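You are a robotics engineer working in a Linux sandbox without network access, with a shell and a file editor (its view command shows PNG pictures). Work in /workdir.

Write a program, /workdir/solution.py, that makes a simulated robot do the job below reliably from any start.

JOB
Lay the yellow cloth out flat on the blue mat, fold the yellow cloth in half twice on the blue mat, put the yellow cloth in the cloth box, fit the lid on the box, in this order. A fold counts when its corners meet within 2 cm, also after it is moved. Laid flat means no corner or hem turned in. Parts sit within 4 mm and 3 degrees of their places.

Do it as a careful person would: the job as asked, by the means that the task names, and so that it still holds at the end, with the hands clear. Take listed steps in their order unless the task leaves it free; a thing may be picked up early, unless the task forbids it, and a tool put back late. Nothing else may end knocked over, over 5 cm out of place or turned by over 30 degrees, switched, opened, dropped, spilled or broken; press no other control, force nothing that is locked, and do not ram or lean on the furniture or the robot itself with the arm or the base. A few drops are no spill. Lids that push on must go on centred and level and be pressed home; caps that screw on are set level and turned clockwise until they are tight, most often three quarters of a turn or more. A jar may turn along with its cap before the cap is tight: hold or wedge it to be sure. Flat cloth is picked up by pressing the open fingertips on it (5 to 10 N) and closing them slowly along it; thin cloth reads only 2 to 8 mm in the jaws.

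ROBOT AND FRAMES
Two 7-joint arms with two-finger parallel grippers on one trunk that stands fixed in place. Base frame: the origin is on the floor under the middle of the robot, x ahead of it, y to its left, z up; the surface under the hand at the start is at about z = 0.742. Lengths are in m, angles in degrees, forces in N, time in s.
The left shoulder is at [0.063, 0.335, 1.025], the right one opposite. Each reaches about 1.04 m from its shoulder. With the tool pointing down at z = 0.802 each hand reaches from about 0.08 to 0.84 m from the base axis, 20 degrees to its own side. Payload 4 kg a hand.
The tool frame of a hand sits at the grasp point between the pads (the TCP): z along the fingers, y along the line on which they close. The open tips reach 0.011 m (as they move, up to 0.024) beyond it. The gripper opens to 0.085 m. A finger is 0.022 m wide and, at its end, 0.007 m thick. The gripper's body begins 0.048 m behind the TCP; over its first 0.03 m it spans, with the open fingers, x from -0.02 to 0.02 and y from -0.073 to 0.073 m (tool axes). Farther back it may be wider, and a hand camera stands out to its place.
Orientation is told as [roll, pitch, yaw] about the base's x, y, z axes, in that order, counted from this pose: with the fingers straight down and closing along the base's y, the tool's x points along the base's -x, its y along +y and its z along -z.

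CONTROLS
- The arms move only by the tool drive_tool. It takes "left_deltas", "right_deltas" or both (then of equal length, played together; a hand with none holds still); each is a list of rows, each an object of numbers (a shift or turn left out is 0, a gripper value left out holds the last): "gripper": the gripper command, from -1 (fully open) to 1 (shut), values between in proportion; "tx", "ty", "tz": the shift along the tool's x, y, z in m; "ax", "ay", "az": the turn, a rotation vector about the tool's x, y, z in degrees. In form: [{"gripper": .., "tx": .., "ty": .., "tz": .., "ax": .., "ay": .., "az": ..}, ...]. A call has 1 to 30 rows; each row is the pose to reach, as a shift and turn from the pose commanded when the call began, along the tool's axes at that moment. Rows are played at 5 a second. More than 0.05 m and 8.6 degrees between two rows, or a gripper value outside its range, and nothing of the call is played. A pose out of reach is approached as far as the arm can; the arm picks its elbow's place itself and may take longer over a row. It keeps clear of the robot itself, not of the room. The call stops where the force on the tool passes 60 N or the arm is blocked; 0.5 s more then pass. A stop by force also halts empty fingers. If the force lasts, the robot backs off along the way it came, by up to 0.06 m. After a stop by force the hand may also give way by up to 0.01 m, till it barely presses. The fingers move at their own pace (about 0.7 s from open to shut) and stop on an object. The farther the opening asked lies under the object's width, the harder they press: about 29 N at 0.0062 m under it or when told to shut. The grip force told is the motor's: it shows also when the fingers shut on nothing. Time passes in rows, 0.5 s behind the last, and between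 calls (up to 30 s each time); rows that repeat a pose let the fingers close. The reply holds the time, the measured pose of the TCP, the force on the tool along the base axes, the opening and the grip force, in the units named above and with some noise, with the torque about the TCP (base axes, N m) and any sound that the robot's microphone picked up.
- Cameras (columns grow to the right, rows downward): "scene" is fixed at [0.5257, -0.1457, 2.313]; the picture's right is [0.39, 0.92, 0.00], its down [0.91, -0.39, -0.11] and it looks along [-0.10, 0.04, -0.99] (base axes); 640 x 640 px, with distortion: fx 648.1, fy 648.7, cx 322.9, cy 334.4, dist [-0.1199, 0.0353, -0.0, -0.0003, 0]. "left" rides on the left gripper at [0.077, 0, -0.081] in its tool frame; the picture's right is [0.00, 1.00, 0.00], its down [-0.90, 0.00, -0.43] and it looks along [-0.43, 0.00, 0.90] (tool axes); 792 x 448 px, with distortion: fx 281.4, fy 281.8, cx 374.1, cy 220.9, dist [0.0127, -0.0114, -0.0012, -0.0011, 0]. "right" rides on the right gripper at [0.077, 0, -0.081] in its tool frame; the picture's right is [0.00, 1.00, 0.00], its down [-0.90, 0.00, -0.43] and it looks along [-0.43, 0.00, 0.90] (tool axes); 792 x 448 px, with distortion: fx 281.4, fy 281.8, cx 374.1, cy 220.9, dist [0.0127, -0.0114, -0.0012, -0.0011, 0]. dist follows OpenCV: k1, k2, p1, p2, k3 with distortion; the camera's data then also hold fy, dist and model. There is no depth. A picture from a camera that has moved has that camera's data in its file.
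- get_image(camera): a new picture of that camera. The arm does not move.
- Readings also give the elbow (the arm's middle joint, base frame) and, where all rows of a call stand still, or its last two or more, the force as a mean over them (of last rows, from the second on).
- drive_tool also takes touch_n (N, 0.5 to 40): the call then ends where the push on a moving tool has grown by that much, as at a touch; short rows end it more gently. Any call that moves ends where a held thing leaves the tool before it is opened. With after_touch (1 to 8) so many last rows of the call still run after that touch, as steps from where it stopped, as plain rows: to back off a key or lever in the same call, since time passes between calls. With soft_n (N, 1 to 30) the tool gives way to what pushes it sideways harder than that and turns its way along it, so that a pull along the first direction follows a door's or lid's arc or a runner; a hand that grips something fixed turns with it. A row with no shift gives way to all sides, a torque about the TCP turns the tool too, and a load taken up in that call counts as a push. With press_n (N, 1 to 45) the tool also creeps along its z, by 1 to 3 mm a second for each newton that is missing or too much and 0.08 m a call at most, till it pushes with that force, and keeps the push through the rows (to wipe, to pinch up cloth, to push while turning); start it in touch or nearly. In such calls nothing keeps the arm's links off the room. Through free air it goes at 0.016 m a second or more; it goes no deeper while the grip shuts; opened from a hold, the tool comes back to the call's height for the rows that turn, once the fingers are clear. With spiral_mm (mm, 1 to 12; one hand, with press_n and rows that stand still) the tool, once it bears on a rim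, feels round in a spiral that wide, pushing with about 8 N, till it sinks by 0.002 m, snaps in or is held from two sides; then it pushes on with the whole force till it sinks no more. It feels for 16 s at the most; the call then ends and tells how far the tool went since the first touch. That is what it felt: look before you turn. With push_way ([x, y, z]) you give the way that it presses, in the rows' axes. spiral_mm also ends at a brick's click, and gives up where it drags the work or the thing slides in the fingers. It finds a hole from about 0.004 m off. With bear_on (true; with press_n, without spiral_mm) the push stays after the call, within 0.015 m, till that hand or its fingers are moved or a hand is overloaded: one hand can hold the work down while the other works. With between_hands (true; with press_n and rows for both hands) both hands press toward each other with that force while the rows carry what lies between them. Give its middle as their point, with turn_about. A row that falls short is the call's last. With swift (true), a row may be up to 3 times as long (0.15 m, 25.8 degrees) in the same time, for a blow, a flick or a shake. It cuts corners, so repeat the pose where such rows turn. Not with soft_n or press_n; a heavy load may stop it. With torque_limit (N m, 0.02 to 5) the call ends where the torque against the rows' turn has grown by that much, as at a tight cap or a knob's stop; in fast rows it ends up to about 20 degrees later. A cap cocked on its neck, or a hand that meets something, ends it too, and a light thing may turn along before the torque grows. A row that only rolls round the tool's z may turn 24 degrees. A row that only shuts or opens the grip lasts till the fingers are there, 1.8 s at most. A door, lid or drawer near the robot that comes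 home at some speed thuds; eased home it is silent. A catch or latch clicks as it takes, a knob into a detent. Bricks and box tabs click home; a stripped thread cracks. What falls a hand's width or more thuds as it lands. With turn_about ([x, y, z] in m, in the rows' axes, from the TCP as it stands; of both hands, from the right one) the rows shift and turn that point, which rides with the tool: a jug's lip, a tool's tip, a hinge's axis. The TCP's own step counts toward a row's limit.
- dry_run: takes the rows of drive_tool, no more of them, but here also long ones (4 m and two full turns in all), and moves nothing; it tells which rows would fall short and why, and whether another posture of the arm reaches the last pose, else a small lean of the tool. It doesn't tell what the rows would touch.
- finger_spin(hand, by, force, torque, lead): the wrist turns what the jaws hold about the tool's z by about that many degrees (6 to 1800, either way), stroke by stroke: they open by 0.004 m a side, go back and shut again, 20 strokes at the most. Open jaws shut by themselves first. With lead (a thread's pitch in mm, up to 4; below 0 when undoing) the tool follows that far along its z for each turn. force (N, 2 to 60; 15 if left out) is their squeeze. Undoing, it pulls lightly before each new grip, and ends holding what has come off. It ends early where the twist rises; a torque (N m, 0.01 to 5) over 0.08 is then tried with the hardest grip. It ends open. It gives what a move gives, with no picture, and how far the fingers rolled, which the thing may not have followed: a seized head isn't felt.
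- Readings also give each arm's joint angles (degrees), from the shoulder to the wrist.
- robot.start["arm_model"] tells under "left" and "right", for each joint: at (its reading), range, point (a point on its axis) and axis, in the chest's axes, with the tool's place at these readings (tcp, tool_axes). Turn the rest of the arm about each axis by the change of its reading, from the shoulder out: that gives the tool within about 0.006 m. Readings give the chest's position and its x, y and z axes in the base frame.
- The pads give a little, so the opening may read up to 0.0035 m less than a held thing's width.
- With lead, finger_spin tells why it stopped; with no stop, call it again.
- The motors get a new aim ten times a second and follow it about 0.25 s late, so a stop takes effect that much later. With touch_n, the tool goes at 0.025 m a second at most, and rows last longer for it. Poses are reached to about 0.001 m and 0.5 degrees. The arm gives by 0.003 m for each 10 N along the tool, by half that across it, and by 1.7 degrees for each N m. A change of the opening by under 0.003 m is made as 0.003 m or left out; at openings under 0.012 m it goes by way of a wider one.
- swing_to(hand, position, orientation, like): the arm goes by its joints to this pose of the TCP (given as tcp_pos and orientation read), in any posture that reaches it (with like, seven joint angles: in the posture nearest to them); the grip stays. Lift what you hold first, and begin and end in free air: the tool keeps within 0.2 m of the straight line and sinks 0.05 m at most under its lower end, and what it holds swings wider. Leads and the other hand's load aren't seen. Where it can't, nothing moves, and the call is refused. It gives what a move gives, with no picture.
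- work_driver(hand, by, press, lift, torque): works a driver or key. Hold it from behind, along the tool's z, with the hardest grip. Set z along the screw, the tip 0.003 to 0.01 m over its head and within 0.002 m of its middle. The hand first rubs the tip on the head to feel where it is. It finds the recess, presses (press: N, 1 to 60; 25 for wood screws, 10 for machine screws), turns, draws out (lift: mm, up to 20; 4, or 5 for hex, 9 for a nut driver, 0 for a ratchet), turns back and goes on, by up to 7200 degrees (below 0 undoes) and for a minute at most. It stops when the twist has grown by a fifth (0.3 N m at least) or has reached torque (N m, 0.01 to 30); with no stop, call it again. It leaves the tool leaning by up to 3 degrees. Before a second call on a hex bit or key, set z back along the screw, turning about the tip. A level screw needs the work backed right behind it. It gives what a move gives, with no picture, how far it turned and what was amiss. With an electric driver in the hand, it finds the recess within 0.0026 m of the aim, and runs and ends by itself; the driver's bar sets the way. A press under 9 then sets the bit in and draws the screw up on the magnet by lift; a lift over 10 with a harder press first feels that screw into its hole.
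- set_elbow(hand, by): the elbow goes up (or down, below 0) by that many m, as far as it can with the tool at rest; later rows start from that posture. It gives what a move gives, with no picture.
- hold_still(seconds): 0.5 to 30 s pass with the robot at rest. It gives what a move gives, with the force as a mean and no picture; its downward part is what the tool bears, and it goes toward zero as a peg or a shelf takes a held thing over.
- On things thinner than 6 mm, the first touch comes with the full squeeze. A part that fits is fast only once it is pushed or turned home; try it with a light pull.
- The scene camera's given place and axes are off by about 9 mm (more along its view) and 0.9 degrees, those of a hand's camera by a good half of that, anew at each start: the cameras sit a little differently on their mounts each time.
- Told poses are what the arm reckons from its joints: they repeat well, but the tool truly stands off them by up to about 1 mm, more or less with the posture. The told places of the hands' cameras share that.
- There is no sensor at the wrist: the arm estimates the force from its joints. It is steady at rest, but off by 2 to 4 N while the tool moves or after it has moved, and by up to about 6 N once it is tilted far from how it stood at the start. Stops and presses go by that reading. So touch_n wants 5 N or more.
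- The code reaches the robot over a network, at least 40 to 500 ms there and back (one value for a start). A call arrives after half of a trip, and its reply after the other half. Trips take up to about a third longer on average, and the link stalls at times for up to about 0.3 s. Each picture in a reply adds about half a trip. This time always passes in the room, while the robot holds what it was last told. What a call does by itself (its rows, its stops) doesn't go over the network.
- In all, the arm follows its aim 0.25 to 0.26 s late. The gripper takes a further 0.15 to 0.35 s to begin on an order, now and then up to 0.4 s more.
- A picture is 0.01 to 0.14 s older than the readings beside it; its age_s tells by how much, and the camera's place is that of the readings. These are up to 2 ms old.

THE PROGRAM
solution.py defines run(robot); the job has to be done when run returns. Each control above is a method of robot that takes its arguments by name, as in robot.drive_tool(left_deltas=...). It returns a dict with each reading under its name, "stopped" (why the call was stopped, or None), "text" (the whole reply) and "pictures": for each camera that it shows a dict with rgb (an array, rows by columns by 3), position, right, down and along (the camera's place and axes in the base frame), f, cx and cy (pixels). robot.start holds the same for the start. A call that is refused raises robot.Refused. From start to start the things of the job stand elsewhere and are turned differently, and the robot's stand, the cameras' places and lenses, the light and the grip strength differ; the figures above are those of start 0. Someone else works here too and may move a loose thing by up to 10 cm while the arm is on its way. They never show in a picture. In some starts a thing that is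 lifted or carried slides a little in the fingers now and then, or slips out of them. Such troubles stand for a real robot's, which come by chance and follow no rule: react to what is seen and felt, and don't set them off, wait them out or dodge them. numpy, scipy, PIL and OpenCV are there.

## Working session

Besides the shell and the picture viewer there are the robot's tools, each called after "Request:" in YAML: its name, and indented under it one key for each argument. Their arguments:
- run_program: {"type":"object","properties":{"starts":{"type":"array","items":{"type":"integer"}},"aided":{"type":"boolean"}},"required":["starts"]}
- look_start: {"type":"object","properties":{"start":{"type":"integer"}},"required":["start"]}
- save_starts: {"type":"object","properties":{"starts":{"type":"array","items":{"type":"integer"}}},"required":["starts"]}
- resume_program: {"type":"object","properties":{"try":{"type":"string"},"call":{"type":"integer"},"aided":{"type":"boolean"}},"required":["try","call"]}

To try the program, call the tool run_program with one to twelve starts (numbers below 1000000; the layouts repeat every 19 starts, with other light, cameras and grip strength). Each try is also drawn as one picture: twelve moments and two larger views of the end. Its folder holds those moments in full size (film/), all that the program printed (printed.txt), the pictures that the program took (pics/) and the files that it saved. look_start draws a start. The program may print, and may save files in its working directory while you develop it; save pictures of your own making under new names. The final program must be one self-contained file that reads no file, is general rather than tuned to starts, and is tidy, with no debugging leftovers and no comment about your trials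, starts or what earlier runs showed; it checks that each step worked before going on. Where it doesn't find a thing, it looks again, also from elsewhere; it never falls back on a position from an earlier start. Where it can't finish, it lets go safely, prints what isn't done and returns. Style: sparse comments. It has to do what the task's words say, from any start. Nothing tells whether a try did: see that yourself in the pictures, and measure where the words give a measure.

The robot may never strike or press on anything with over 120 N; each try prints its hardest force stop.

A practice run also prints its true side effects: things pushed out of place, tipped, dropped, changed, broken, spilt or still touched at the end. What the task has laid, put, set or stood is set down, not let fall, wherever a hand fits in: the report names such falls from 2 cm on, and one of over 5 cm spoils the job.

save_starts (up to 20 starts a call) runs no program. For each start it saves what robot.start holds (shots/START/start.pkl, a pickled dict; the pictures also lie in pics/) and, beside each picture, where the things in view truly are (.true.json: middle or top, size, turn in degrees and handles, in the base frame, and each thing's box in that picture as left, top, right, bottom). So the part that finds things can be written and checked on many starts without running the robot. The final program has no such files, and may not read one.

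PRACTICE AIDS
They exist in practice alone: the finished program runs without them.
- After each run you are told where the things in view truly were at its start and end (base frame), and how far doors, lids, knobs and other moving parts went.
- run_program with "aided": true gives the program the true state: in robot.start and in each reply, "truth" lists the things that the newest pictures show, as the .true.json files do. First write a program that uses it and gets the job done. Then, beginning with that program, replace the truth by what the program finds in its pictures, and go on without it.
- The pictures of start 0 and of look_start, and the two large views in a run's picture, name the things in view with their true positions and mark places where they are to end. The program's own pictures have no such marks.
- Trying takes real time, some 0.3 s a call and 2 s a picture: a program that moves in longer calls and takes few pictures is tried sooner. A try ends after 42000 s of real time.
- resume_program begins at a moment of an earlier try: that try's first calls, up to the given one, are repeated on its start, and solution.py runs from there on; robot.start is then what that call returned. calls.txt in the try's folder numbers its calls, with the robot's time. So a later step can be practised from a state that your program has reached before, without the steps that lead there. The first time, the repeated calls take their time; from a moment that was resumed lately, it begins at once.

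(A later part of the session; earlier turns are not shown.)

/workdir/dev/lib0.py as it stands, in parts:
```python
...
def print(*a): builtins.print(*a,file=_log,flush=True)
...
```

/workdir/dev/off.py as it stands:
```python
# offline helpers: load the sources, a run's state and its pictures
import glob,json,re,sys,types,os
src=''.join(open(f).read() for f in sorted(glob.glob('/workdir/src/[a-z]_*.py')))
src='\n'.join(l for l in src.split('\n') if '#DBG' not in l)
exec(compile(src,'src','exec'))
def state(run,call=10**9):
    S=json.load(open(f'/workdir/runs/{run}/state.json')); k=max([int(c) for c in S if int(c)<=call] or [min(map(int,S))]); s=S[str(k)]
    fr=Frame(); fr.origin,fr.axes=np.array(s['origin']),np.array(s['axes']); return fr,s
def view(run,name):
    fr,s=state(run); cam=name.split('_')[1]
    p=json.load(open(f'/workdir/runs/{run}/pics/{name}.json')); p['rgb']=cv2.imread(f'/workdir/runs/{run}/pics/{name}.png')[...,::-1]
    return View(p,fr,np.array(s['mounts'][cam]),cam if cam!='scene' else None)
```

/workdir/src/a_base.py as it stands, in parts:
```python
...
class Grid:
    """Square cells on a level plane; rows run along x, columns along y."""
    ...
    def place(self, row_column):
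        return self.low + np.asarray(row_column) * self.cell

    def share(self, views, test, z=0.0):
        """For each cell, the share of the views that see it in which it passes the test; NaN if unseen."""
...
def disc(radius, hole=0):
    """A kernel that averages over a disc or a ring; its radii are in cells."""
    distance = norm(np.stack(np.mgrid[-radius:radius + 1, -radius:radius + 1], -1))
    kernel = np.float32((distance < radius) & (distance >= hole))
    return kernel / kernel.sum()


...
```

```bash
cd /workdir; for s in 0 8 12 16; do awk '/STEP the second/{f=1} /^\[/{if(f)print ""; f=0} f&&/^edge/{printf "%s", $0" "}' runs/034_start$s/log.txt | sed 's/edge //g; s/, /,/g'; done; cat >> dev/off.py <<'E'
def pic_of(run,call):
    calls=[x.split() for x in open(f'/workdir/runs/{run}/calls.txt') if x[0].isdigit()]
    pics=sorted((p for p in glob.glob(f'/workdir/runs/{run}/pics/*.png') if '/000_' not in p),key=lambda p:int(os.path.basename(p).split('_')[0]))
    ks=[int(x[0]) for x in calls if x[3].startswith('get_image')][-len(pics):]
    return os.path.basename(pics[max(i for i,k in enumerate(ks) if k<=call)])[:-4]
def view_at(run,call): return view(run,pic_of(run,call))
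E
ls runs/034_start{0,8,12,16}/ | grep "bare\|edge" | tr '\n' ' '; python3 - <<'E'
import sys; sys.path.insert(0,'/workdir/dev')
from off import *
T=[]
for s,c in ((0,173),(0,179),(8,288),(8,294),(12,352),(12,358),(16,359),(16,365)):
    run=f'034_start{s}'; c=min((int(os.path.basename(f)[1:4]) for f in glob.glob(f'/workdir/runs/{run}/r*.jpg')),key=lambda k:abs(k-c))
    T.append(cv2.resize(view_at(run,c).rgb[200:340,230:530,::-1],None,fx=1.5,fy=1.5,interpolation=cv2.INTER_CUBIC))
cv2.imwrite('/tmp/a.png',np.vstack([np.hstack(T[0::2]),np.hstack(T[1::2])]).clip(0,255).astype(np.uint8))
for s in (3,14):
    run=f'034_start{s}'; v=view_at(run,35)
    grid = Grid((-0.3, -0.6), (0.3, 0.66), 0.003)
    green, pale = (np.nan_to_num(grid.share([v], test, 0.03)).astype(np.float32) for test in (is_green, is_pale))
    g,p=cv2.filter2D(green, -1, disc(8)),cv2.filter2D(pale, -1, disc(25, 16))
    for m in (grid.xy[...,0]<0.1,grid.xy[...,0]>0.1):
        i=np.unravel_index(np.argmax(g*p*m),g.shape); print(s,grid.place(i),g[i],p[i])
E
```

```text
left [-0.0091,0.1782,-0.1817] right [-0.0021,0.1818,-0.1824] right [-0.0015,0.1816,-0.1819] 
left [-0.0014,0.1805,-0.1818] right [-0.0022,0.1828,-0.1814] right [-0.001,0.1804,-0.1821] 
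left [-0.0096,0.1809,-0.1809] right [0.0012,0.179,-0.1783] right [-0.0084,0.1765,-0.1773] right [-0.0067,0.1757,-0.1763] right [-0.0076,0.1755,-0.1758] 
left [-0.0113,0.1811,-0.1792] right [0.0013,0.1796,-0.1803] right [-0.0079,0.179,-0.1795] right [-0.0025,0.1788,-0.1776] 
left [-0.0057,0.1793,-0.1808] right [-0.0027,0.1808,-0.1837] right [-0.0012,0.1791,-0.1821] 
m146_edge.jpg m147_edge.jpg m164_edge.jpg m165_edge.jpg m171_edge.jpg r173_bare_r.jpg m133_edge.jpg m134_edge.jpg m150_edge.jpg m151_edge.jpg m157_edge.jpg m163_edge.jpg m169_edge.jpg m320_edge.jpg m321_edge.jpg m337_edge.jpg m338_edge.jpg m344_edge.jpg m350_edge.jpg r352_bare_r.jpg m333_edge.jpg m334_edge.jpg m350_edge.jpg m351_edge.jpg m357_edge.jpg r359_bare_r.jpg m261_edge.jpg m262_edge.jpg m279_edge.jpg m280_edge.jpg m286_edge.jpg r288_bare_r.jpg 3 [-0.084  0.426] 0.4507772 1.0
3 [0.186 0.534] 0.93264246 0.5644599
14 [-0.084  0.426] 0.47150257 1.0
14 [0.186 0.537] 0.87564766 0.6141115
```

View /tmp/a.png

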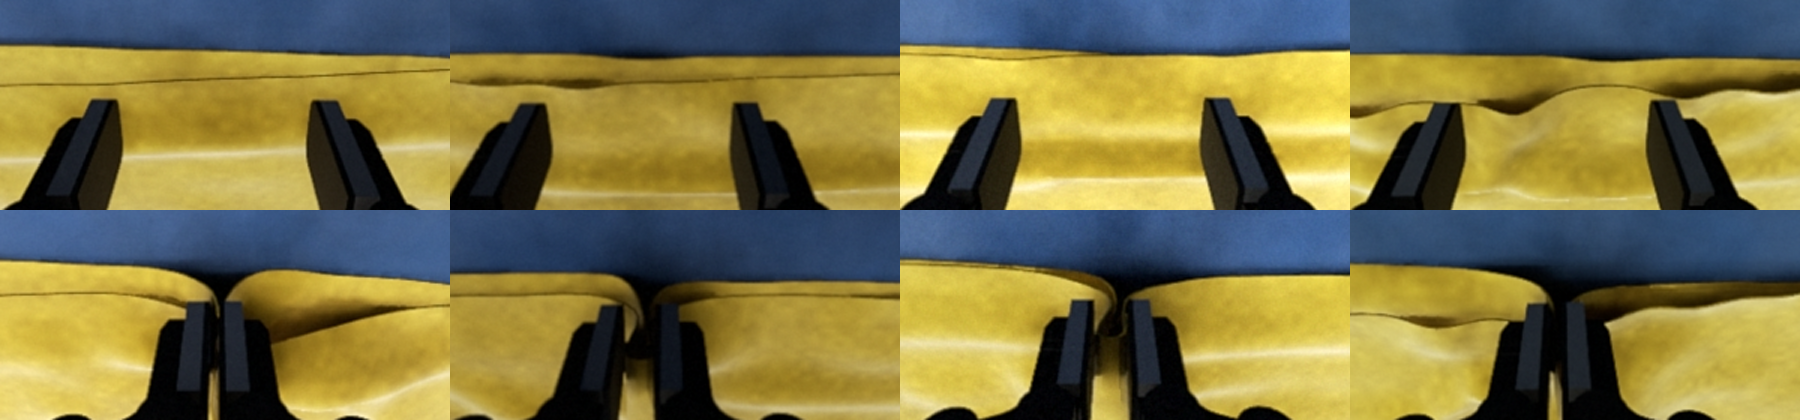

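```bash
cd /workdir && wc -l src/*.py && cat src/a_base.py
```

```text
  495 src/a_base.py
   87 src/b_shape.py
  119 src/c_job.py
  158 src/d_cloth.py
   84 src/dbg.py
  158 src/e_spread.py
  120 src/f_fold.py
  153 src/g_lid.py
   49 src/z_run.py
 1423 total
"""Lay the cloth flat, fold it twice, put it in its box and fit the lid.

Places are in the mat's frame: origin at its middle, x away from the robot, y to the left,
z the height over the mat. A hand's place is that of its closed fingertips.
"""
import re
from contextlib import suppress
from itertools import permutations

import cv2
import numpy as np
from scipy.optimize import least_squares
from scipy.spatial.transform import Rotation

HANDS = ("left", "right")
SIDE = {"left": 1, "right": -1}
OTHER = {"left": "right", "right": "left"}

TABLE_Z = 0.742
MAT = (0.487, 1.02)
CLOTH = 0.35
BOX, BOX_HEIGHT = 0.25, 0.045
LID, LID_HEIGHT, LID_PLUG = 0.254, 0.010, 0.006
SIGN_X, SIGN_TOP = 0.195, 0.38

TIP = 0.025
WRIST = 0.335
UPPER_ARM, FOREARM = 0.421, 0.314
OPEN = 0.085
DOWN = np.diag([-1.0, 1.0, -1.0])


class Trouble(Exception):
    """A step did not work; it may be tried again."""


class Slipped(Trouble):
    """Something has left the fingers."""


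def heading(degrees):
    return np.array([np.cos(np.radians(degrees)), np.sin(np.radians(degrees))])


def bearing(v):
    return np.degrees(np.arctan2(v[1], v[0]))


def norm(v):
    return np.linalg.norm(v, axis=-1)


def unit(v):
    return v / np.maximum(norm(v), 1e-9)[..., None]


def across(v):
    return np.stack([-v[..., 1], v[..., 0]], -1)


def wrap(angle, period):
    return (angle + period / 2) % period - period / 2


def turn_z(degrees):
    return Rotation.from_euler("z", degrees, degrees=True).as_matrix()


def at_height(xy, z):
    xy = np.asarray(xy, float)
    return np.concatenate([xy, np.broadcast_to(np.asarray(z, float)[..., None], xy.shape[:-1] + (1,))], -1)


class Frame:
    """The mat's frame within the base frame; it lies far ahead until the mat is found."""

    def __init__(self):
        self.origin, self.axes = np.array([1.0, 0.0, TABLE_Z]), np.eye(3)

    def shift(self, centre, yaw):
        self.origin, self.axes = self.to_base(at_height(centre, 0)), self.axes @ turn_z(yaw)

    def to_base(self, points):
        return self.origin + np.asarray(points) @ self.axes.T

    def from_base(self, points):
        return (np.asarray(points) - self.origin) @ self.axes


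# ---------------------------------------------------------------- moving

def spot(xy=None, z=None, yaw=None, grip=None, tilt=None):
    """A waypoint; what is left out stays. tilt: degrees that the wrist leans toward x and y."""
    nan = np.nan
    return np.array([*((nan, nan) if xy is None else xy[:2]), nan if z is None else z, nan if yaw is None else yaw,
                     *((nan, nan) if tilt is None else tilt), nan if grip is None else grip], float)


def finger_shortfall(width):
    """How much less far the tips reach at this opening than when shut."""
    return np.interp(width, [0, 0.02, 0.03, 0.04, 0.06, OPEN], [0, 0.0002, 0.0007, 0.0016, 0.005, 0.013])


class Arms:
    def __init__(self, robot, frame):
        self.robot, self.frame, self.reply = robot, frame, robot.start
        chest = np.array(robot.start["chest position"])
        self.shoulder = {h: chest + robot.start["arm_model"][h]["point"][1] for h in HANDS}
        self.aim, self.at = {}, {}
        self.adopt()

    def measured(self, hand):
        turn = Rotation.from_euler("xyz", self.reply[hand + "_orientation"], degrees=True).as_matrix()
        return np.array(self.reply[hand + "_tcp_pos"], float), turn @ DOWN

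    def tip(self, hand):
        position, axes = self.measured(hand)
        return self.frame.from_base(position + TIP * axes[:, 2])

    def width(self, hand):
        return self.reply[hand + "_grip_width"]

    def force(self, hand):
        return np.array(self.reply[hand + "_force"]) @ self.frame.axes

    def adopt(self, hands=HANDS):
        """Take the measured poses as the commanded ones."""
        for h in hands:
            self.aim[h] = self.measured(h)
            turn = self.frame.axes.T @ self.aim[h][1] @ DOWN
            lean = np.degrees(np.arccos(np.clip(turn[2, 2], -1, 1))) * unit(turn[:2, 2])
            yaw = bearing((self.leaning(lean).T @ turn)[:, 0])
            near, grip = (self.at[h][3], self.at[h][6]) if h in self.at else (0.0, self.width(h))
            self.at[h] = spot(self.tip(h), self.tip(h)[2], near + wrap(yaw - near, 360), grip, lean)

    @staticmethod
    def leaning(tilt):
        return Rotation.from_rotvec([-tilt[1], tilt[0], 0], degrees=True).as_matrix()

    def reaches(self, hand, tip, axes):
        """Whether the arm takes this pose, clear of the sign behind the mat."""
        foot, up = self.frame.from_base(tip), -axes[:, 2] @ self.frame.axes
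        if foot[2] < SIGN_TOP and foot[0] + up[0] * max(0.08, 0.3 - foot[2]) > SIGN_X - 0.063:
            return False
        arm = tip - WRIST * axes[:, 2] - self.shoulder[hand]
        length = norm(arm)
        if length > 0.72:
            return False
        at_wrist = np.arccos(np.clip((length ** 2 + FOREARM ** 2 - UPPER_ARM ** 2) / (2 * length * FOREARM), -1, 1))
        return np.degrees(np.arccos(arm @ axes[:, 2] / length) - at_wrist) < 102

    def solve(self, hand, s):
        """The TCP's pose for a waypoint, leaning toward the shoulder as far as the reach needs."""
        tip = self.frame.to_base(s[:3])
        home = unit(self.frame.from_base(self.shoulder[hand])[:2] - s[:2])

        def axes(lean):
            return self.frame.axes @ self.leaning(s[4:6] + lean * home) @ turn_z(s[3]) @ DOWN

        low, high = 0.0, 0.0 if self.reaches(hand, tip, axes(0)) else 70.0
        while high - low > 0.1:
            middle = (low + high) / 2
            low, high = (low, middle) if self.reaches(hand, tip, axes(middle)) else (middle, high)
        return tip - TIP * axes(high)[:, 2], axes(high)

    def level_tilt(self, hand, xy, yaw):
        """The least lean that reaches xy and keeps both fingertips on the mat, or None."""
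        tip = self.frame.to_base(at_height(xy, 0))
        for lean in sorted(range(-16, 17, 2), key=abs):
            tilt = lean * heading(yaw)
            if self.reaches(hand, tip, self.frame.axes @ self.leaning(tilt * 0.9) @ turn_z(yaw) @ DOWN):
                return tilt
        return None

    def clearance(self, spots):
        """Roughly, the room left between the two hands and forearms."""
        hands, wrists, forearms = [], [], []
        for h in HANDS:
            position, axes = self.solve(h, spots[h])
            hands.append(position + np.linspace([-0.02, 0, -0.08], [0.06, 0, -0.08], 4) @ axes.T)
            wrists.append(position[None] - (WRIST - TIP) * axes[:, 2])
            forearms.append(np.linspace(wrists[-1][0], self.shoulder[h], 30)[:18])
        return min(norm(a[:, None, :2] - b[:, :2]).min() for a, b in (hands, (wrists[0], forearms[1]), (wrists[1], forearms[0]))) - 0.095

    def move(self, paths, step=0.045, **options):
        """Lead hands through their waypoints together. Returns whether a touch ended the move."""
        paths = {h: [p] if isinstance(p, np.ndarray) else list(p) for h, p in paths.items()}
        track = {h: [self.at[h]] for h in paths}
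        for k in range(max(len(p) for p in paths.values())):
            ends = {h: p[min(k, len(p) - 1)] for h, p in paths.items()}
            ends = {h: np.where(np.isnan(e), track[h][-1], e) for h, e in ends.items()}
            count = max(self.row_count(h, track[h][-1], ends[h], step) for h in paths)
            for h in paths:
                track[h] += list(np.linspace(track[h][-1], ends[h], count + 1)[1:])
        total = len(next(iter(track.values())))
        for first in range(1, total, 30):
            stopped = self.play({h: t[first:first + 30] for h, t in track.items()}, options)
            if stopped and "touch_n" in options and "as was asked" in stopped:
                return True
            if stopped and "left the tool" in stopped and any(h + " hand" in stopped and self.at[h][6] > 0.04 for h in paths):
                return self.move({h: t[first + int(re.search(r"row (\d+)", stopped)[1]) - 1:] for h, t in track.items()}, step, **options)
            if stopped:
                raise (Slipped if "left the tool" in stopped else Trouble)(stopped)
        return False

    def row_count(self, hand, a, b, step):
        count = max(1, int(np.ceil(max(norm(b[:3] - a[:3]) / step, norm(b[3:6] - a[3:6]) / 7.5) - 1e-6)))
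        while count < 200:
            poses = [self.solve(hand, s) for s in np.linspace(a, b, count + 1)]
            if all(norm(q[0] - p[0]) < 0.047 and np.trace(p[1].T @ q[1]) > 1 + 2 * np.cos(np.radians(7.8))
                   for p, q in zip(poses, poses[1:])):
                break
            count += 1 + count // 8
        return count

    def play(self, track, options):
        """Drive the rows of one call. Returns why it stopped, or None."""
        rows, ends = {}, {}
        for h, spots in track.items():
            position, axes = self.aim[h]
            rows[h + "_deltas"] = []
            for s in spots:
                ends[h] = self.solve(h, s)
                delta = [*(axes.T @ (ends[h][0] - position)),
                         *Rotation.from_matrix(axes.T @ ends[h][1]).as_rotvec(degrees=True),
                         np.clip(1 - 2 * s[6] / OPEN, -1, 1)]
                rows[h + "_deltas"].append(dict(zip(("tx", "ty", "tz", "ax", "ay", "az", "gripper"), map(float, delta))))
        try:
            self.reply = self.robot.drive_tool(**rows, **options)
        except self.robot.Refused as refusal:
            return str(refusal)
        stopped = self.reply["stopped"]
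        for h, spots in track.items():
            self.aim[h], self.at[h] = ends[h], spots[-1].copy()
        dbg_move(self, track, options)  #DBG
        short = [h for h in track if norm(self.measured(h)[0] - ends[h][0]) > 0.015]
        if stopped or short:
            self.adopt(track)
            return stopped or f"the {short[0]} hand fell short"
        for h in track:
            if self.at[h][2] > 0.04 and norm(self.force(h)) < 5 and norm(self.measured(h)[0] - ends[h][0]) > 0.0015:
                self.aim[h] = (self.measured(h)[0], ends[h][1])
        return None

    def wait(self, seconds):
        self.reply = self.robot.hold_still(seconds=seconds)

    def feel_round(self, hand):
        """Press lightly and feel in a spiral for the place where the held thing sinks in."""
        self.reply = self.robot.drive_tool(**{hand + "_deltas": [{"tz": 0.0}] * 3}, press_n=9, spiral_mm=5)
        self.adopt([hand])
        dbg("spiral", self.reply["text"][:300])  #DBG

    def swing_home(self, hand):
        """Bring the arm into a posture with its elbow out and room to turn the wrist."""
        side = SIDE[hand]
        position = self.shoulder[hand] + [0.32, -0.02 * side, 0.04]
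        self.reply = self.robot.swing_to(hand=hand, position=[float(v) for v in position],
                                         orientation=[0, 0, 30 * side], like=[-38, 14, -50, 98, 11, 73, 130])
        self.at[hand][3] = 30 * side
        self.adopt([hand])


# ---------------------------------------------------------------- seeing

def yellowness(rgb):
    return (np.minimum(rgb[..., 0], rgb[..., 1]) - rgb[..., 2]) / (rgb.sum(-1) + 45)


def blueness(rgb):
    return np.minimum(rgb[..., 2] - rgb[..., 0], 2.5 * (rgb[..., 2] - rgb[..., 1])) / (rgb.sum(-1) + 45)


def greenness(rgb):
    return (rgb[..., 1] - np.maximum(rgb[..., 0], rgb[..., 2])) / (rgb.sum(-1) + 45)


def paleness(rgb):
    return rgb.min(-1) / (rgb.max(-1) + 40)


class View:
    """A picture with its camera. mount: the camera's error (shift, turn), in its own axes."""

    def __init__(self, picture, frame, mount, hand=None):
        self.rgb = np.asarray(picture["rgb"], np.float32)
        self.frame, self.mount, self.hand = frame, mount, hand
        self.told = np.array(picture["position"]), np.array([picture[k] for k in ("right", "down", "along")])
        self.focal = np.array([picture["f"], picture.get("fy", picture["f"])])
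        self.centre = np.array([picture["cx"], picture["cy"]])
        self.dist = np.array(picture.get("dist", np.zeros(5)), float)
        self.clear = np.ones(self.rgb.shape[:2], np.float32)
        if hand:
            self.mask_fingers()

    def mask_fingers(self):
        rgb = cv2.blur(self.rgb, (3, 3))
        dark = (rgb.max(-1) < 125) & (blueness(rgb) < 0.1) & (yellowness(rgb) < 0.12) & (greenness(rgb) < 0.1)
        dark[:int(self.centre[1] + 0.1 * self.focal[1])] = False
        self.clear[cv2.dilate(cv2.morphologyEx(dark.astype(np.uint8), cv2.MORPH_OPEN, np.ones((7, 7))), np.ones((7, 7))) > 0] = 0

    def pose(self):
        position, axes = self.told
        return (self.frame.from_base(position + self.mount[:3] @ axes),
                Rotation.from_rotvec(self.mount[3:]).as_matrix() @ axes @ self.frame.axes)

    def project(self, points):
        position, axes = self.pose()
        c = (np.asarray(points) - position) @ axes.T
        depth = np.maximum(c[..., 2], 1e-3)
        x, y = c[..., 0] / depth, c[..., 1] / depth
        k1, k2, p1, p2, k3 = self.dist
        r2 = x * x + y * y
        gain = 1 + r2 * (k1 + r2 * (k2 + r2 * k3))
        pixels = np.stack([x * gain + 2 * p1 * x * y + p2 * (r2 + 2 * x * x),
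                           y * gain + p1 * (r2 + 2 * y * y) + 2 * p2 * x * y], -1) * self.focal + self.centre
        return np.where((r2 < 2.8)[..., None], pixels, -99.0)

    def sample(self, points):
        """Colours at a 2D array of places, and whether each is in plain sight."""
        pixels = self.project(points).astype(np.float32)
        return (cv2.remap(self.rgb, pixels, None, cv2.INTER_LINEAR, borderMode=cv2.BORDER_REPLICATE),
                cv2.remap(self.clear, pixels, None, cv2.INTER_LINEAR) > 0.99)

    def sight(self, points):
        """Lines of sight to places, in the camera's axes."""
        position, axes = self.pose()
        return (points - position) @ axes.T

    def land(self, sights, z):
        position, axes = self.pose()
        rays = sights @ axes
        return position[:2] + rays[..., :2] * ((z - position[2]) / rays[..., 2])[..., None]


class Grid:
    """Square cells on a level plane; rows run along x, columns along y."""

    def __init__(self, low, high, cell):
        self.low, self.cell = np.array(low, float), cell
        self.xy = np.stack(np.meshgrid(*[np.arange(a, b, cell) for a, b in zip(low, high)], indexing="ij"), -1)

    def place(self, row_column):
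        return self.low + np.asarray(row_column) * self.cell

    def share(self, views, test, z=0.0):
        """For each cell, the share of the views that see it in which it passes the test; NaN if unseen."""
        hits, seen = 0.0, 0.0
        for view in views:
            rgb, clear = view.sample(at_height(self.xy, z))
            hits, seen = hits + (test(rgb) & clear), seen + clear
        return np.where(seen > 0, hits / np.maximum(seen, 1), np.nan)


class Slab:
    """A level rectangle with upright sides from foot to top."""

    def __init__(self, centre, yaw, size, foot, top):
        self.centre, self.yaw, self.size = np.array(centre, float), float(yaw), np.ones(2) * size
        self.foot, self.top = foot, top

    def sides(self):
        for k in range(4):
            yield heading(self.yaw + 90 * k), self.size[k % 2] / 2, self.size[1 - k % 2] / 2

    def corners(self):
        return np.array([self.centre + out * reach + across(out) * half for out, reach, half in self.sides()])

    def distance(self, xy):
        """How far places lie outside the rim; below zero inside."""
        return np.max([(xy - self.centre) @ out - reach for out, reach, _ in self.sides()], 0)


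def best_rectangle(grid, share, size, yaws, allowed=True):
    """Centre, yaw and score of the rectangle that best covers the share and ends where it ends."""
    signed = np.nan_to_num(2 * share - 1).astype(np.float32)
    radius = int((np.hypot(*size) / 2 + 0.04) / grid.cell)
    offsets = np.stack(np.mgrid[-radius:radius + 1, -radius:radius + 1], -1) * grid.cell
    best = (None, 0.0, -1.0)
    for yaw in yaws:
        beyond = np.maximum(abs(offsets @ heading(yaw)) - size[0] / 2, abs(offsets @ heading(yaw + 90)) - size[1] / 2)
        inside, ring = (beyond < 0) & (beyond > -0.03), (beyond > 0) & (beyond < 0.03)
        kernel = (inside / inside.sum() - ring / ring.sum()) / 4 + (beyond < 0) / (beyond < 0).sum() / 2
        score = np.where(allowed, cv2.filter2D(signed, -1, kernel.astype(np.float32), borderType=cv2.BORDER_CONSTANT), -1)
        peak = np.unravel_index(np.argmax(score), score.shape)
        if score[peak] > best[2]:
            best = (grid.place(peak), yaw, float(score[peak]))
    return best


def outline_marks(views, slab, tone, step, span):
    """Where each view shows the slab's outline: (view, side, height, lines of sight)."""
    marks = []
    offsets = np.linspace(-span - 0.004, span + 0.004, int((span + 0.004) / 0.00025) + 1)
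    for view in views:
        eye = view.pose()[0]
        for k, (out, reach, half) in enumerate(slab.sides()):
            z = slab.foot if (eye[:2] - slab.centre) @ out > reach else slab.top
            line = slab.centre + out * reach + np.linspace(0.02 - half, half - 0.02, 24)[:, None] * across(out)
            rgb, clear = view.sample(at_height(line[:, None] + offsets[:, None] * out, z))
            level = tone(rgb)
            drop = level[:, :-16] - level[:, 16:]
            found = []
            for i, j in enumerate(drop.argmax(1)):
                if drop[i, j] > step and clear[i, j:j + 17].all():
                    slope = np.maximum(-np.diff(level[i, j:j + 17]), 0) ** 2
                    found.append(line[i] + out * (slope @ (offsets[j:j + 16] + 0.00025) / slope.sum()))
            if len(found) >= 4:
                marks.append((view, k, z, view.sight(at_height(found, z))))
    return marks


def outline_gaps(marks, slab):
    sides = list(slab.sides())
    return np.concatenate([(view.land(sights, z) - slab.centre) @ sides[k][0] - sides[k][1] for view, k, z, sights in marks])


def fit_slabs(jobs, mounts=()):
    """Fit slabs to their outlines, and with them the given camera mounts.

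    jobs: (slab, views, tone, step). Returns for each the share of its marks that lie on the outline."""
    slabs = [job[0] for job in jobs]
    sizes = [s.size.copy() for s in slabs]
    quality = [0.0] * len(jobs)
    for span in (0.02, 0.008, 0.004):
        marks = [outline_marks(views, slab, tone, step, span) for slab, views, tone, step in jobs]
        if any(len({m[1] for m in found}) < 3 for found in marks):
            return [0.0] * len(jobs)

        def residuals(v):
            priors = []
            for i, slab in enumerate(slabs):
                slab.centre, slab.yaw, slab.size = v[4 * i:4 * i + 2] / 1000, v[4 * i + 2], sizes[i] + v[4 * i + 3] / 1000
                priors.append(v[4 * i + 3])
            for i, mount in enumerate(mounts):
                mount[:] = v[4 * len(slabs) + 6 * i:][:6] / 1000
                priors += list(mount / ([0.005] * 3 + [0.01] * 3))
            return np.concatenate([outline_gaps(m, s) / 0.001 for m, s in zip(marks, slabs)] + [priors])

        start = np.concatenate([[*s.centre * 1000, s.yaw, 0] for s in slabs] + [m * 1000 for m in mounts])
        residuals(least_squares(residuals, start, loss="soft_l1" if span > 0.01 else "cauchy", max_nfev=40).x)
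        quality = [float(np.mean(abs(outline_gaps(m, s)) < 0.002)) * min(1.0, sum(len(x[3]) for x in m) / 50)
                   for m, s in zip(marks, slabs)]
    return quality


def whiteness(rgb):
    return rgb.min(-1) / 255


def is_pale(rgb):
    return paleness(rgb) > 0.55


def is_green(rgb):
    return greenness(rgb) > 0.1


def disc(radius, hole=0):
    """A kernel that averages over a disc or a ring; its radii are in cells."""
    distance = norm(np.stack(np.mgrid[-radius:radius + 1, -radius:radius + 1], -1))
    kernel = np.float32((distance < radius) & (distance >= hole))
    return kernel / kernel.sum()


def locate_mat(views):
    grid = Grid((-1.0, -0.9), (0.15, 0.9), 0.008)
    centre, yaw, score = best_rectangle(grid, grid.share(views, lambda c: blueness(c) > 0.1), MAT, range(-20, 21))
    return Slab(centre, yaw, MAT, 0, 0) if score > 0.1 else None


def locate_lid(views):
    grid = Grid((-0.36, -0.66), (0.36, 0.7), 0.005)
    green = np.nan_to_num(grid.share(views, is_green, 0.025)) > 0.45
    centre, yaw, score = best_rectangle(grid, grid.share(views, is_pale, LID_HEIGHT), (LID, LID), range(-45, 45, 3),
                                        cv2.dilate(green.astype(np.uint8), np.ones((7, 7))) > 0)
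    return Slab(centre, yaw, LID, LID_HEIGHT, LID_HEIGHT) if score > 0.5 else None


def locate_knob(view):
    grid = Grid((-0.3, -0.6), (0.3, 0.66), 0.003)
    green, pale = (np.nan_to_num(grid.share([view], test, 0.03)).astype(np.float32) for test in (is_green, is_pale))
    score = cv2.filter2D(green, -1, disc(8)) * cv2.filter2D(pale, -1, disc(25, 16))
    return grid.place(np.unravel_index(np.argmax(score), score.shape)) if score.max() > 0.25 else None


def locate_box(views, lid):
    grid = Grid((-0.36, -0.66), (0.36, 0.66), 0.005)
    allowed = (abs(grid.xy[..., 0]) < 0.2) & (abs(grid.xy[..., 1]) < 0.5) & (norm(grid.xy - lid.centre) > 0.18)
    share = grid.share(views, lambda c: is_pale(c) | (yellowness(c) > 0.12), BOX_HEIGHT * 0.7)
    pale = np.nan_to_num(grid.share(views, is_pale, BOX_HEIGHT * 0.7))
    allowed &= cv2.blur(pale, (48, 48)) > 0.3
    centre, yaw, score = best_rectangle(grid, share, (BOX, BOX), range(-45, 45, 3), allowed)
    return Slab(centre, yaw, BOX, 0.002, BOX_HEIGHT) if score > 0.45 else None
```

```bash
cd /workdir && cat src/b_shape.py src/c_job.py
```

```text
def is_yellow(rgb):
    return yellowness(rgb) > 0.08


class Corner:
    """A tip of the outline: its place, the way into the cloth, and how square it is."""

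    def __init__(self, xy, inward, score):
        self.xy, self.inward, self.score = xy, inward, score


class Shape:
    """The cloth's outline on the mat."""

    def __init__(self, views, z=0.002):
        self.views = views
        self.grid = Grid((-MAT[0] / 2 - 0.004, -0.56), (0.28, 0.52), 0.002)
        share = self.grid.share(views, is_yellow, z)
        mask = cv2.morphologyEx((np.nan_to_num(share) > 0.99).astype(np.uint8), cv2.MORPH_CLOSE, np.ones((3, 3)))
        contours = cv2.findContours(mask, cv2.RETR_EXTERNAL, cv2.CHAIN_APPROX_NONE)[0]
        contour = max(contours, key=cv2.contourArea, default=None)
        if contour is None or cv2.contourArea(contour) * self.grid.cell ** 2 < 0.002:
            raise Trouble("the cloth is not in sight")
        self.mask = cv2.drawContours(np.zeros_like(mask), [contour], 0, 1, -1).astype(np.float32)
        self.outline = self.grid.place(contour[:, 0, ::-1])
        self.cover = self.mask.sum() * self.grid.cell ** 2 / CLOTH ** 2
        self.centre = self.grid.xy[self.mask > 0].mean(0)
        self.loose = np.maximum(self.mask, np.nan_to_num(share, nan=1) > 0).astype(np.float32)

    def sample(self, layer, points):
        cells = ((points - self.grid.low) / self.grid.cell)[..., ::-1].astype(np.float32)
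        return cv2.remap(layer, cells.reshape(len(cells), -1, 2), None, cv2.INTER_LINEAR).reshape(cells.shape[:-1])

    def corners(self, radius=0.06):
        """The tips of the outline, the squarest first."""
        angles = np.arange(0, 360, 4)
        fan = heading(angles).T[:, None] * np.linspace(0.012, radius, 8)[:, None]
        cover, loose = (self.sample(m, self.outline[:, None, None] + fan).mean(-1) for m in (self.mask, self.loose))
        off = abs(wrap(angles[:, None] - angles, 360))
        wedge, flanks = off < 45, (off > 45) & (off < 90)
        score = cover @ (wedge / wedge.sum(0)) - loose @ ((off > 45) / flanks.sum(0))
        best = score.max(1)
        found = []
        for i in np.argsort(-best):
            if best[i] > 0.2 and all(norm(self.outline[i] - c.xy) > 0.05 for c in found):
                found.append(Corner(self.outline[i], unit(cover[i] @ heading(angles).T), float(best[i])))
        return found

    def hem_near(self, xy):
        """The point of the outline nearest to xy."""
        point = self.outline[np.argmin(norm(self.outline - xy))]
        around = heading(np.arange(0, 360, 10)).T
        return Corner(point, unit(self.sample(self.mask, point + 0.02 * around[None])[0] @ around), 0.0)

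    def square_corner(self, corner):
        """Where the two hems beside a square corner meet; None if they are not about there."""
        hems = np.array([heading(bearing(corner.inward) + turn) for turn in (-45, 45)])
        xy = corner.xy
        for span in (0.035, 0.012):
            local = (self.outline - xy) @ hems.T
            beside = [local[(abs(local[:, k]) < span) & (abs(local[:, 1 - k] - span - 0.02) < 0.02), k] for k in (0, 1)]
            if min(map(len, beside)) < 8:
                return None
            xy = xy + np.array([np.median(b) - self.grid.cell / 2 for b in beside]) @ hems
        return Corner(xy, corner.inward, corner.score)

    def rectangle(self):
        """The rectangle that the outline follows best, its yaw within 45 degrees of zero."""
        yaw = wrap(cv2.minAreaRect(np.float32(self.outline * 1000))[2], 90)
        axes = np.array([heading(yaw), heading(yaw + 90)])
        low, high = np.percentile(self.outline @ axes.T, [6, 94], axis=0)
        return Slab((low + high) / 2 @ axes, yaw, high - low + self.grid.cell, 0, 0)

    def misfit(self, slab):
        """How far the outline and the rim of the slab are apart at worst."""
        corners = slab.corners()
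        gaps = norm(np.linspace(corners, np.roll(corners, 1, 0), 100).reshape(-1, 1, 2) - self.outline)
        return max(gaps.min(0).max(), gaps.min(1).max())

    def folded(self, times):
        """The rectangle, if the outline is that of the cloth lying flat and folded so many times; else None."""
        slab = self.rectangle()
        off = slab.size - CLOTH / np.array([(1, 1), (2, 1), (2, 2)][times])
        neat = off.min() > -0.01 and off.max() < 0.016 and self.misfit(slab) < 0.014
        return slab if neat and self.cover * 2 ** times > 0.975 else None


# ---------------------------------------------------------------- the job

LID_PARK = np.array([-0.08, 0.43])
KNOB_HEIGHT, KNOB_GRIP = 0.038, 0.017
FROM_HEM, PINCH = 0.016, 0.047
ACROSS_EDGE = {1: (-135,), -1: (135,)}
STEPS = ("laying the cloth flat", "the first fold", "the second fold", "putting the cloth in the box", "fitting the lid")


class Hold:
    """How a hand pinches at a corner.

    offset: bearing into the cloth less the hand's yaw. lean: the hand's tilt about its closing line.
    depth: how much cloth, from the hem on, goes into the pinch. centred: whether both fingers travel alike."""

    def __init__(self, yaw, lean, offset, cost=0.0, centred=False):
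        self.yaw, self.lean, self.offset, self.cost, self.centred, self.depth = yaw, lean, offset, cost, centred, 0.047

    def body(self, yaw):
        """The way in which the cloth leaves the fingers."""
        return heading(yaw + 90 * np.sign(wrap(self.offset, 360)))


class Job:
    def __init__(self, robot):
        self.robot, self.frame = robot, Frame()
        self.arms = Arms(robot, self.frame)
        self.mounts = {camera: np.zeros(6) for camera in ("scene",) + HANDS}
        self.lid = self.box = None
        self.holds = {}
        self.done = 0

    def look(self, camera):
        picture = self.robot.get_image(camera=camera)["pictures"][camera]
        return View(picture, self.frame, self.mounts[camera], camera if camera in HANDS else None)

    def bearing_from_shoulder(self, hand, xy):
        return bearing(xy - self.frame.from_base(self.arms.shoulder[hand])[:2])

    def easy_yaw(self, hand, xy, spare=25):
        """A yaw near zero that the wrist takes over xy."""
        side = SIDE[hand]
        return side * max(0.0, side * self.bearing_from_shoulder(hand, xy) + spare)

    def move(self, step=0.045, **paths):
        self.arms.move(paths, step)

    def rise(self, hand, z=0.11):
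        return spot(z=max(z, self.arms.at[hand][2]))

    def travel(self, goals, z=0.09):
        """Take hands through free air to new places, one after the other where they would come close."""
        arms = self.arms
        start = {h: np.where(np.arange(7) == 2, max(z, at[2]), at) for h, at in arms.at.items()}
        end = {h: np.where(np.isnan(goals[h]), start[h], goals[h]) if h in goals else start[h] for h in HANDS}
        plans = [[start, end]] + [[start, {**start, h: end[h]}, end] for h in HANDS]
        plan = max(plans, key=lambda stages: min(0.03, *(arms.clearance({h: a[h] + u * (b[h] - a[h]) for h in HANDS})
                                                         for a, b in zip(stages, stages[1:]) for u in np.linspace(0.1, 0.9, 9))))
        self.move(**{h: [stage[h] for stage in plan] for h in goals})

    def viewpoint(self, hand, xy, z=0.3):
        return spot(xy, z, self.easy_yaw(hand, np.array(xy), 10), OPEN, (0, 0))

    def park(self, hand):
        self.travel({hand: self.viewpoint(hand, (-0.1, 0.43 * SIDE[hand]))})

    # ------------------------------------------------------------ getting ready

    def get_ready(self):
        arms = self.arms
        with suppress(Trouble):
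            self.move(**{h: spot(self.frame.from_base(arms.shoulder[h] + [0.32, -0.02 * SIDE[h], 0]), 0.31, grip=OPEN) for h in HANDS})
        for hand in HANDS:
            arms.swing_home(hand)
        views = [self.look(h) for h in HANDS]
        self.find_mat(views)
        self.find_box_and_lid()
        views += self.calibrate()
        self.refine_mat(views)

    def find_mat(self, views):
        mat = locate_mat(views) or locate_mat(views + [self.look("scene")])
        if mat is None:
            raise Trouble("the mat is not in sight")
        self.frame.shift(mat.centre, mat.yaw)
        self.refine_mat(views)

    def refine_mat(self, views):
        mat = Slab((0, 0), 0, MAT, 0, 0)
        if fit_slabs([(mat, views, blueness, 0.08)])[0] > 0.4:
            self.frame.shift(mat.centre, mat.yaw)
            for slab in filter(None, (self.lid, self.box)):
                slab.centre, slab.yaw = (slab.centre - mat.centre) @ turn_z(mat.yaw)[:2, :2], slab.yaw - mat.yaw
        self.arms.adopt()
        dbg("mat", self.frame.origin, bearing(self.frame.axes[:, 0]), _T.get("blue mat"))  #DBG

    def find_box_and_lid(self):
        self.move(**{h: spot((-0.06, 0.3 * SIDE[h]), 0.33, self.easy_yaw(h, np.array([-0.06, 0.3 * SIDE[h]])), OPEN, (0, 0)) for h in HANDS})
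        views = [self.look(h) for h in HANDS]
        self.lid = locate_lid(views)
        self.box = self.lid and locate_box(views, self.lid)
        if not self.box:
            raise Trouble("the box or its lid is not in sight")

    def calibrate(self):
        """Measure how the hand cameras sit, on the lid and on the box."""
        slabs = {"left": self.lid, "right": self.box}
        views = {h: [] for h in HANDS}
        for turn, z, aside in ((175, 0.27, 0), (100, 0.22, 0), (25, 0.27, 0.1), (25, 0.27, -0.1)):
            self.move(**{h: spot(s.centre + [0, aside], z, self.easy_yaw(h, s.centre, turn)) for h, s in slabs.items()})
            for h in HANDS:
                views[h].append(self.look(h))
        for h, slab in slabs.items():
            quality = fit_slabs([(slab, views[h], whiteness, 0.15)], [self.mounts[h]])
            dbg("calib", h, quality, self.mounts[h], slab.centre, slab.yaw, slab.size)  #DBG
        dbg_truth(self.frame, "box lid"); dbg_truth(self.frame, "cloth box"); dbg_state(self)  #DBG
        return views["left"] + views["right"]
```

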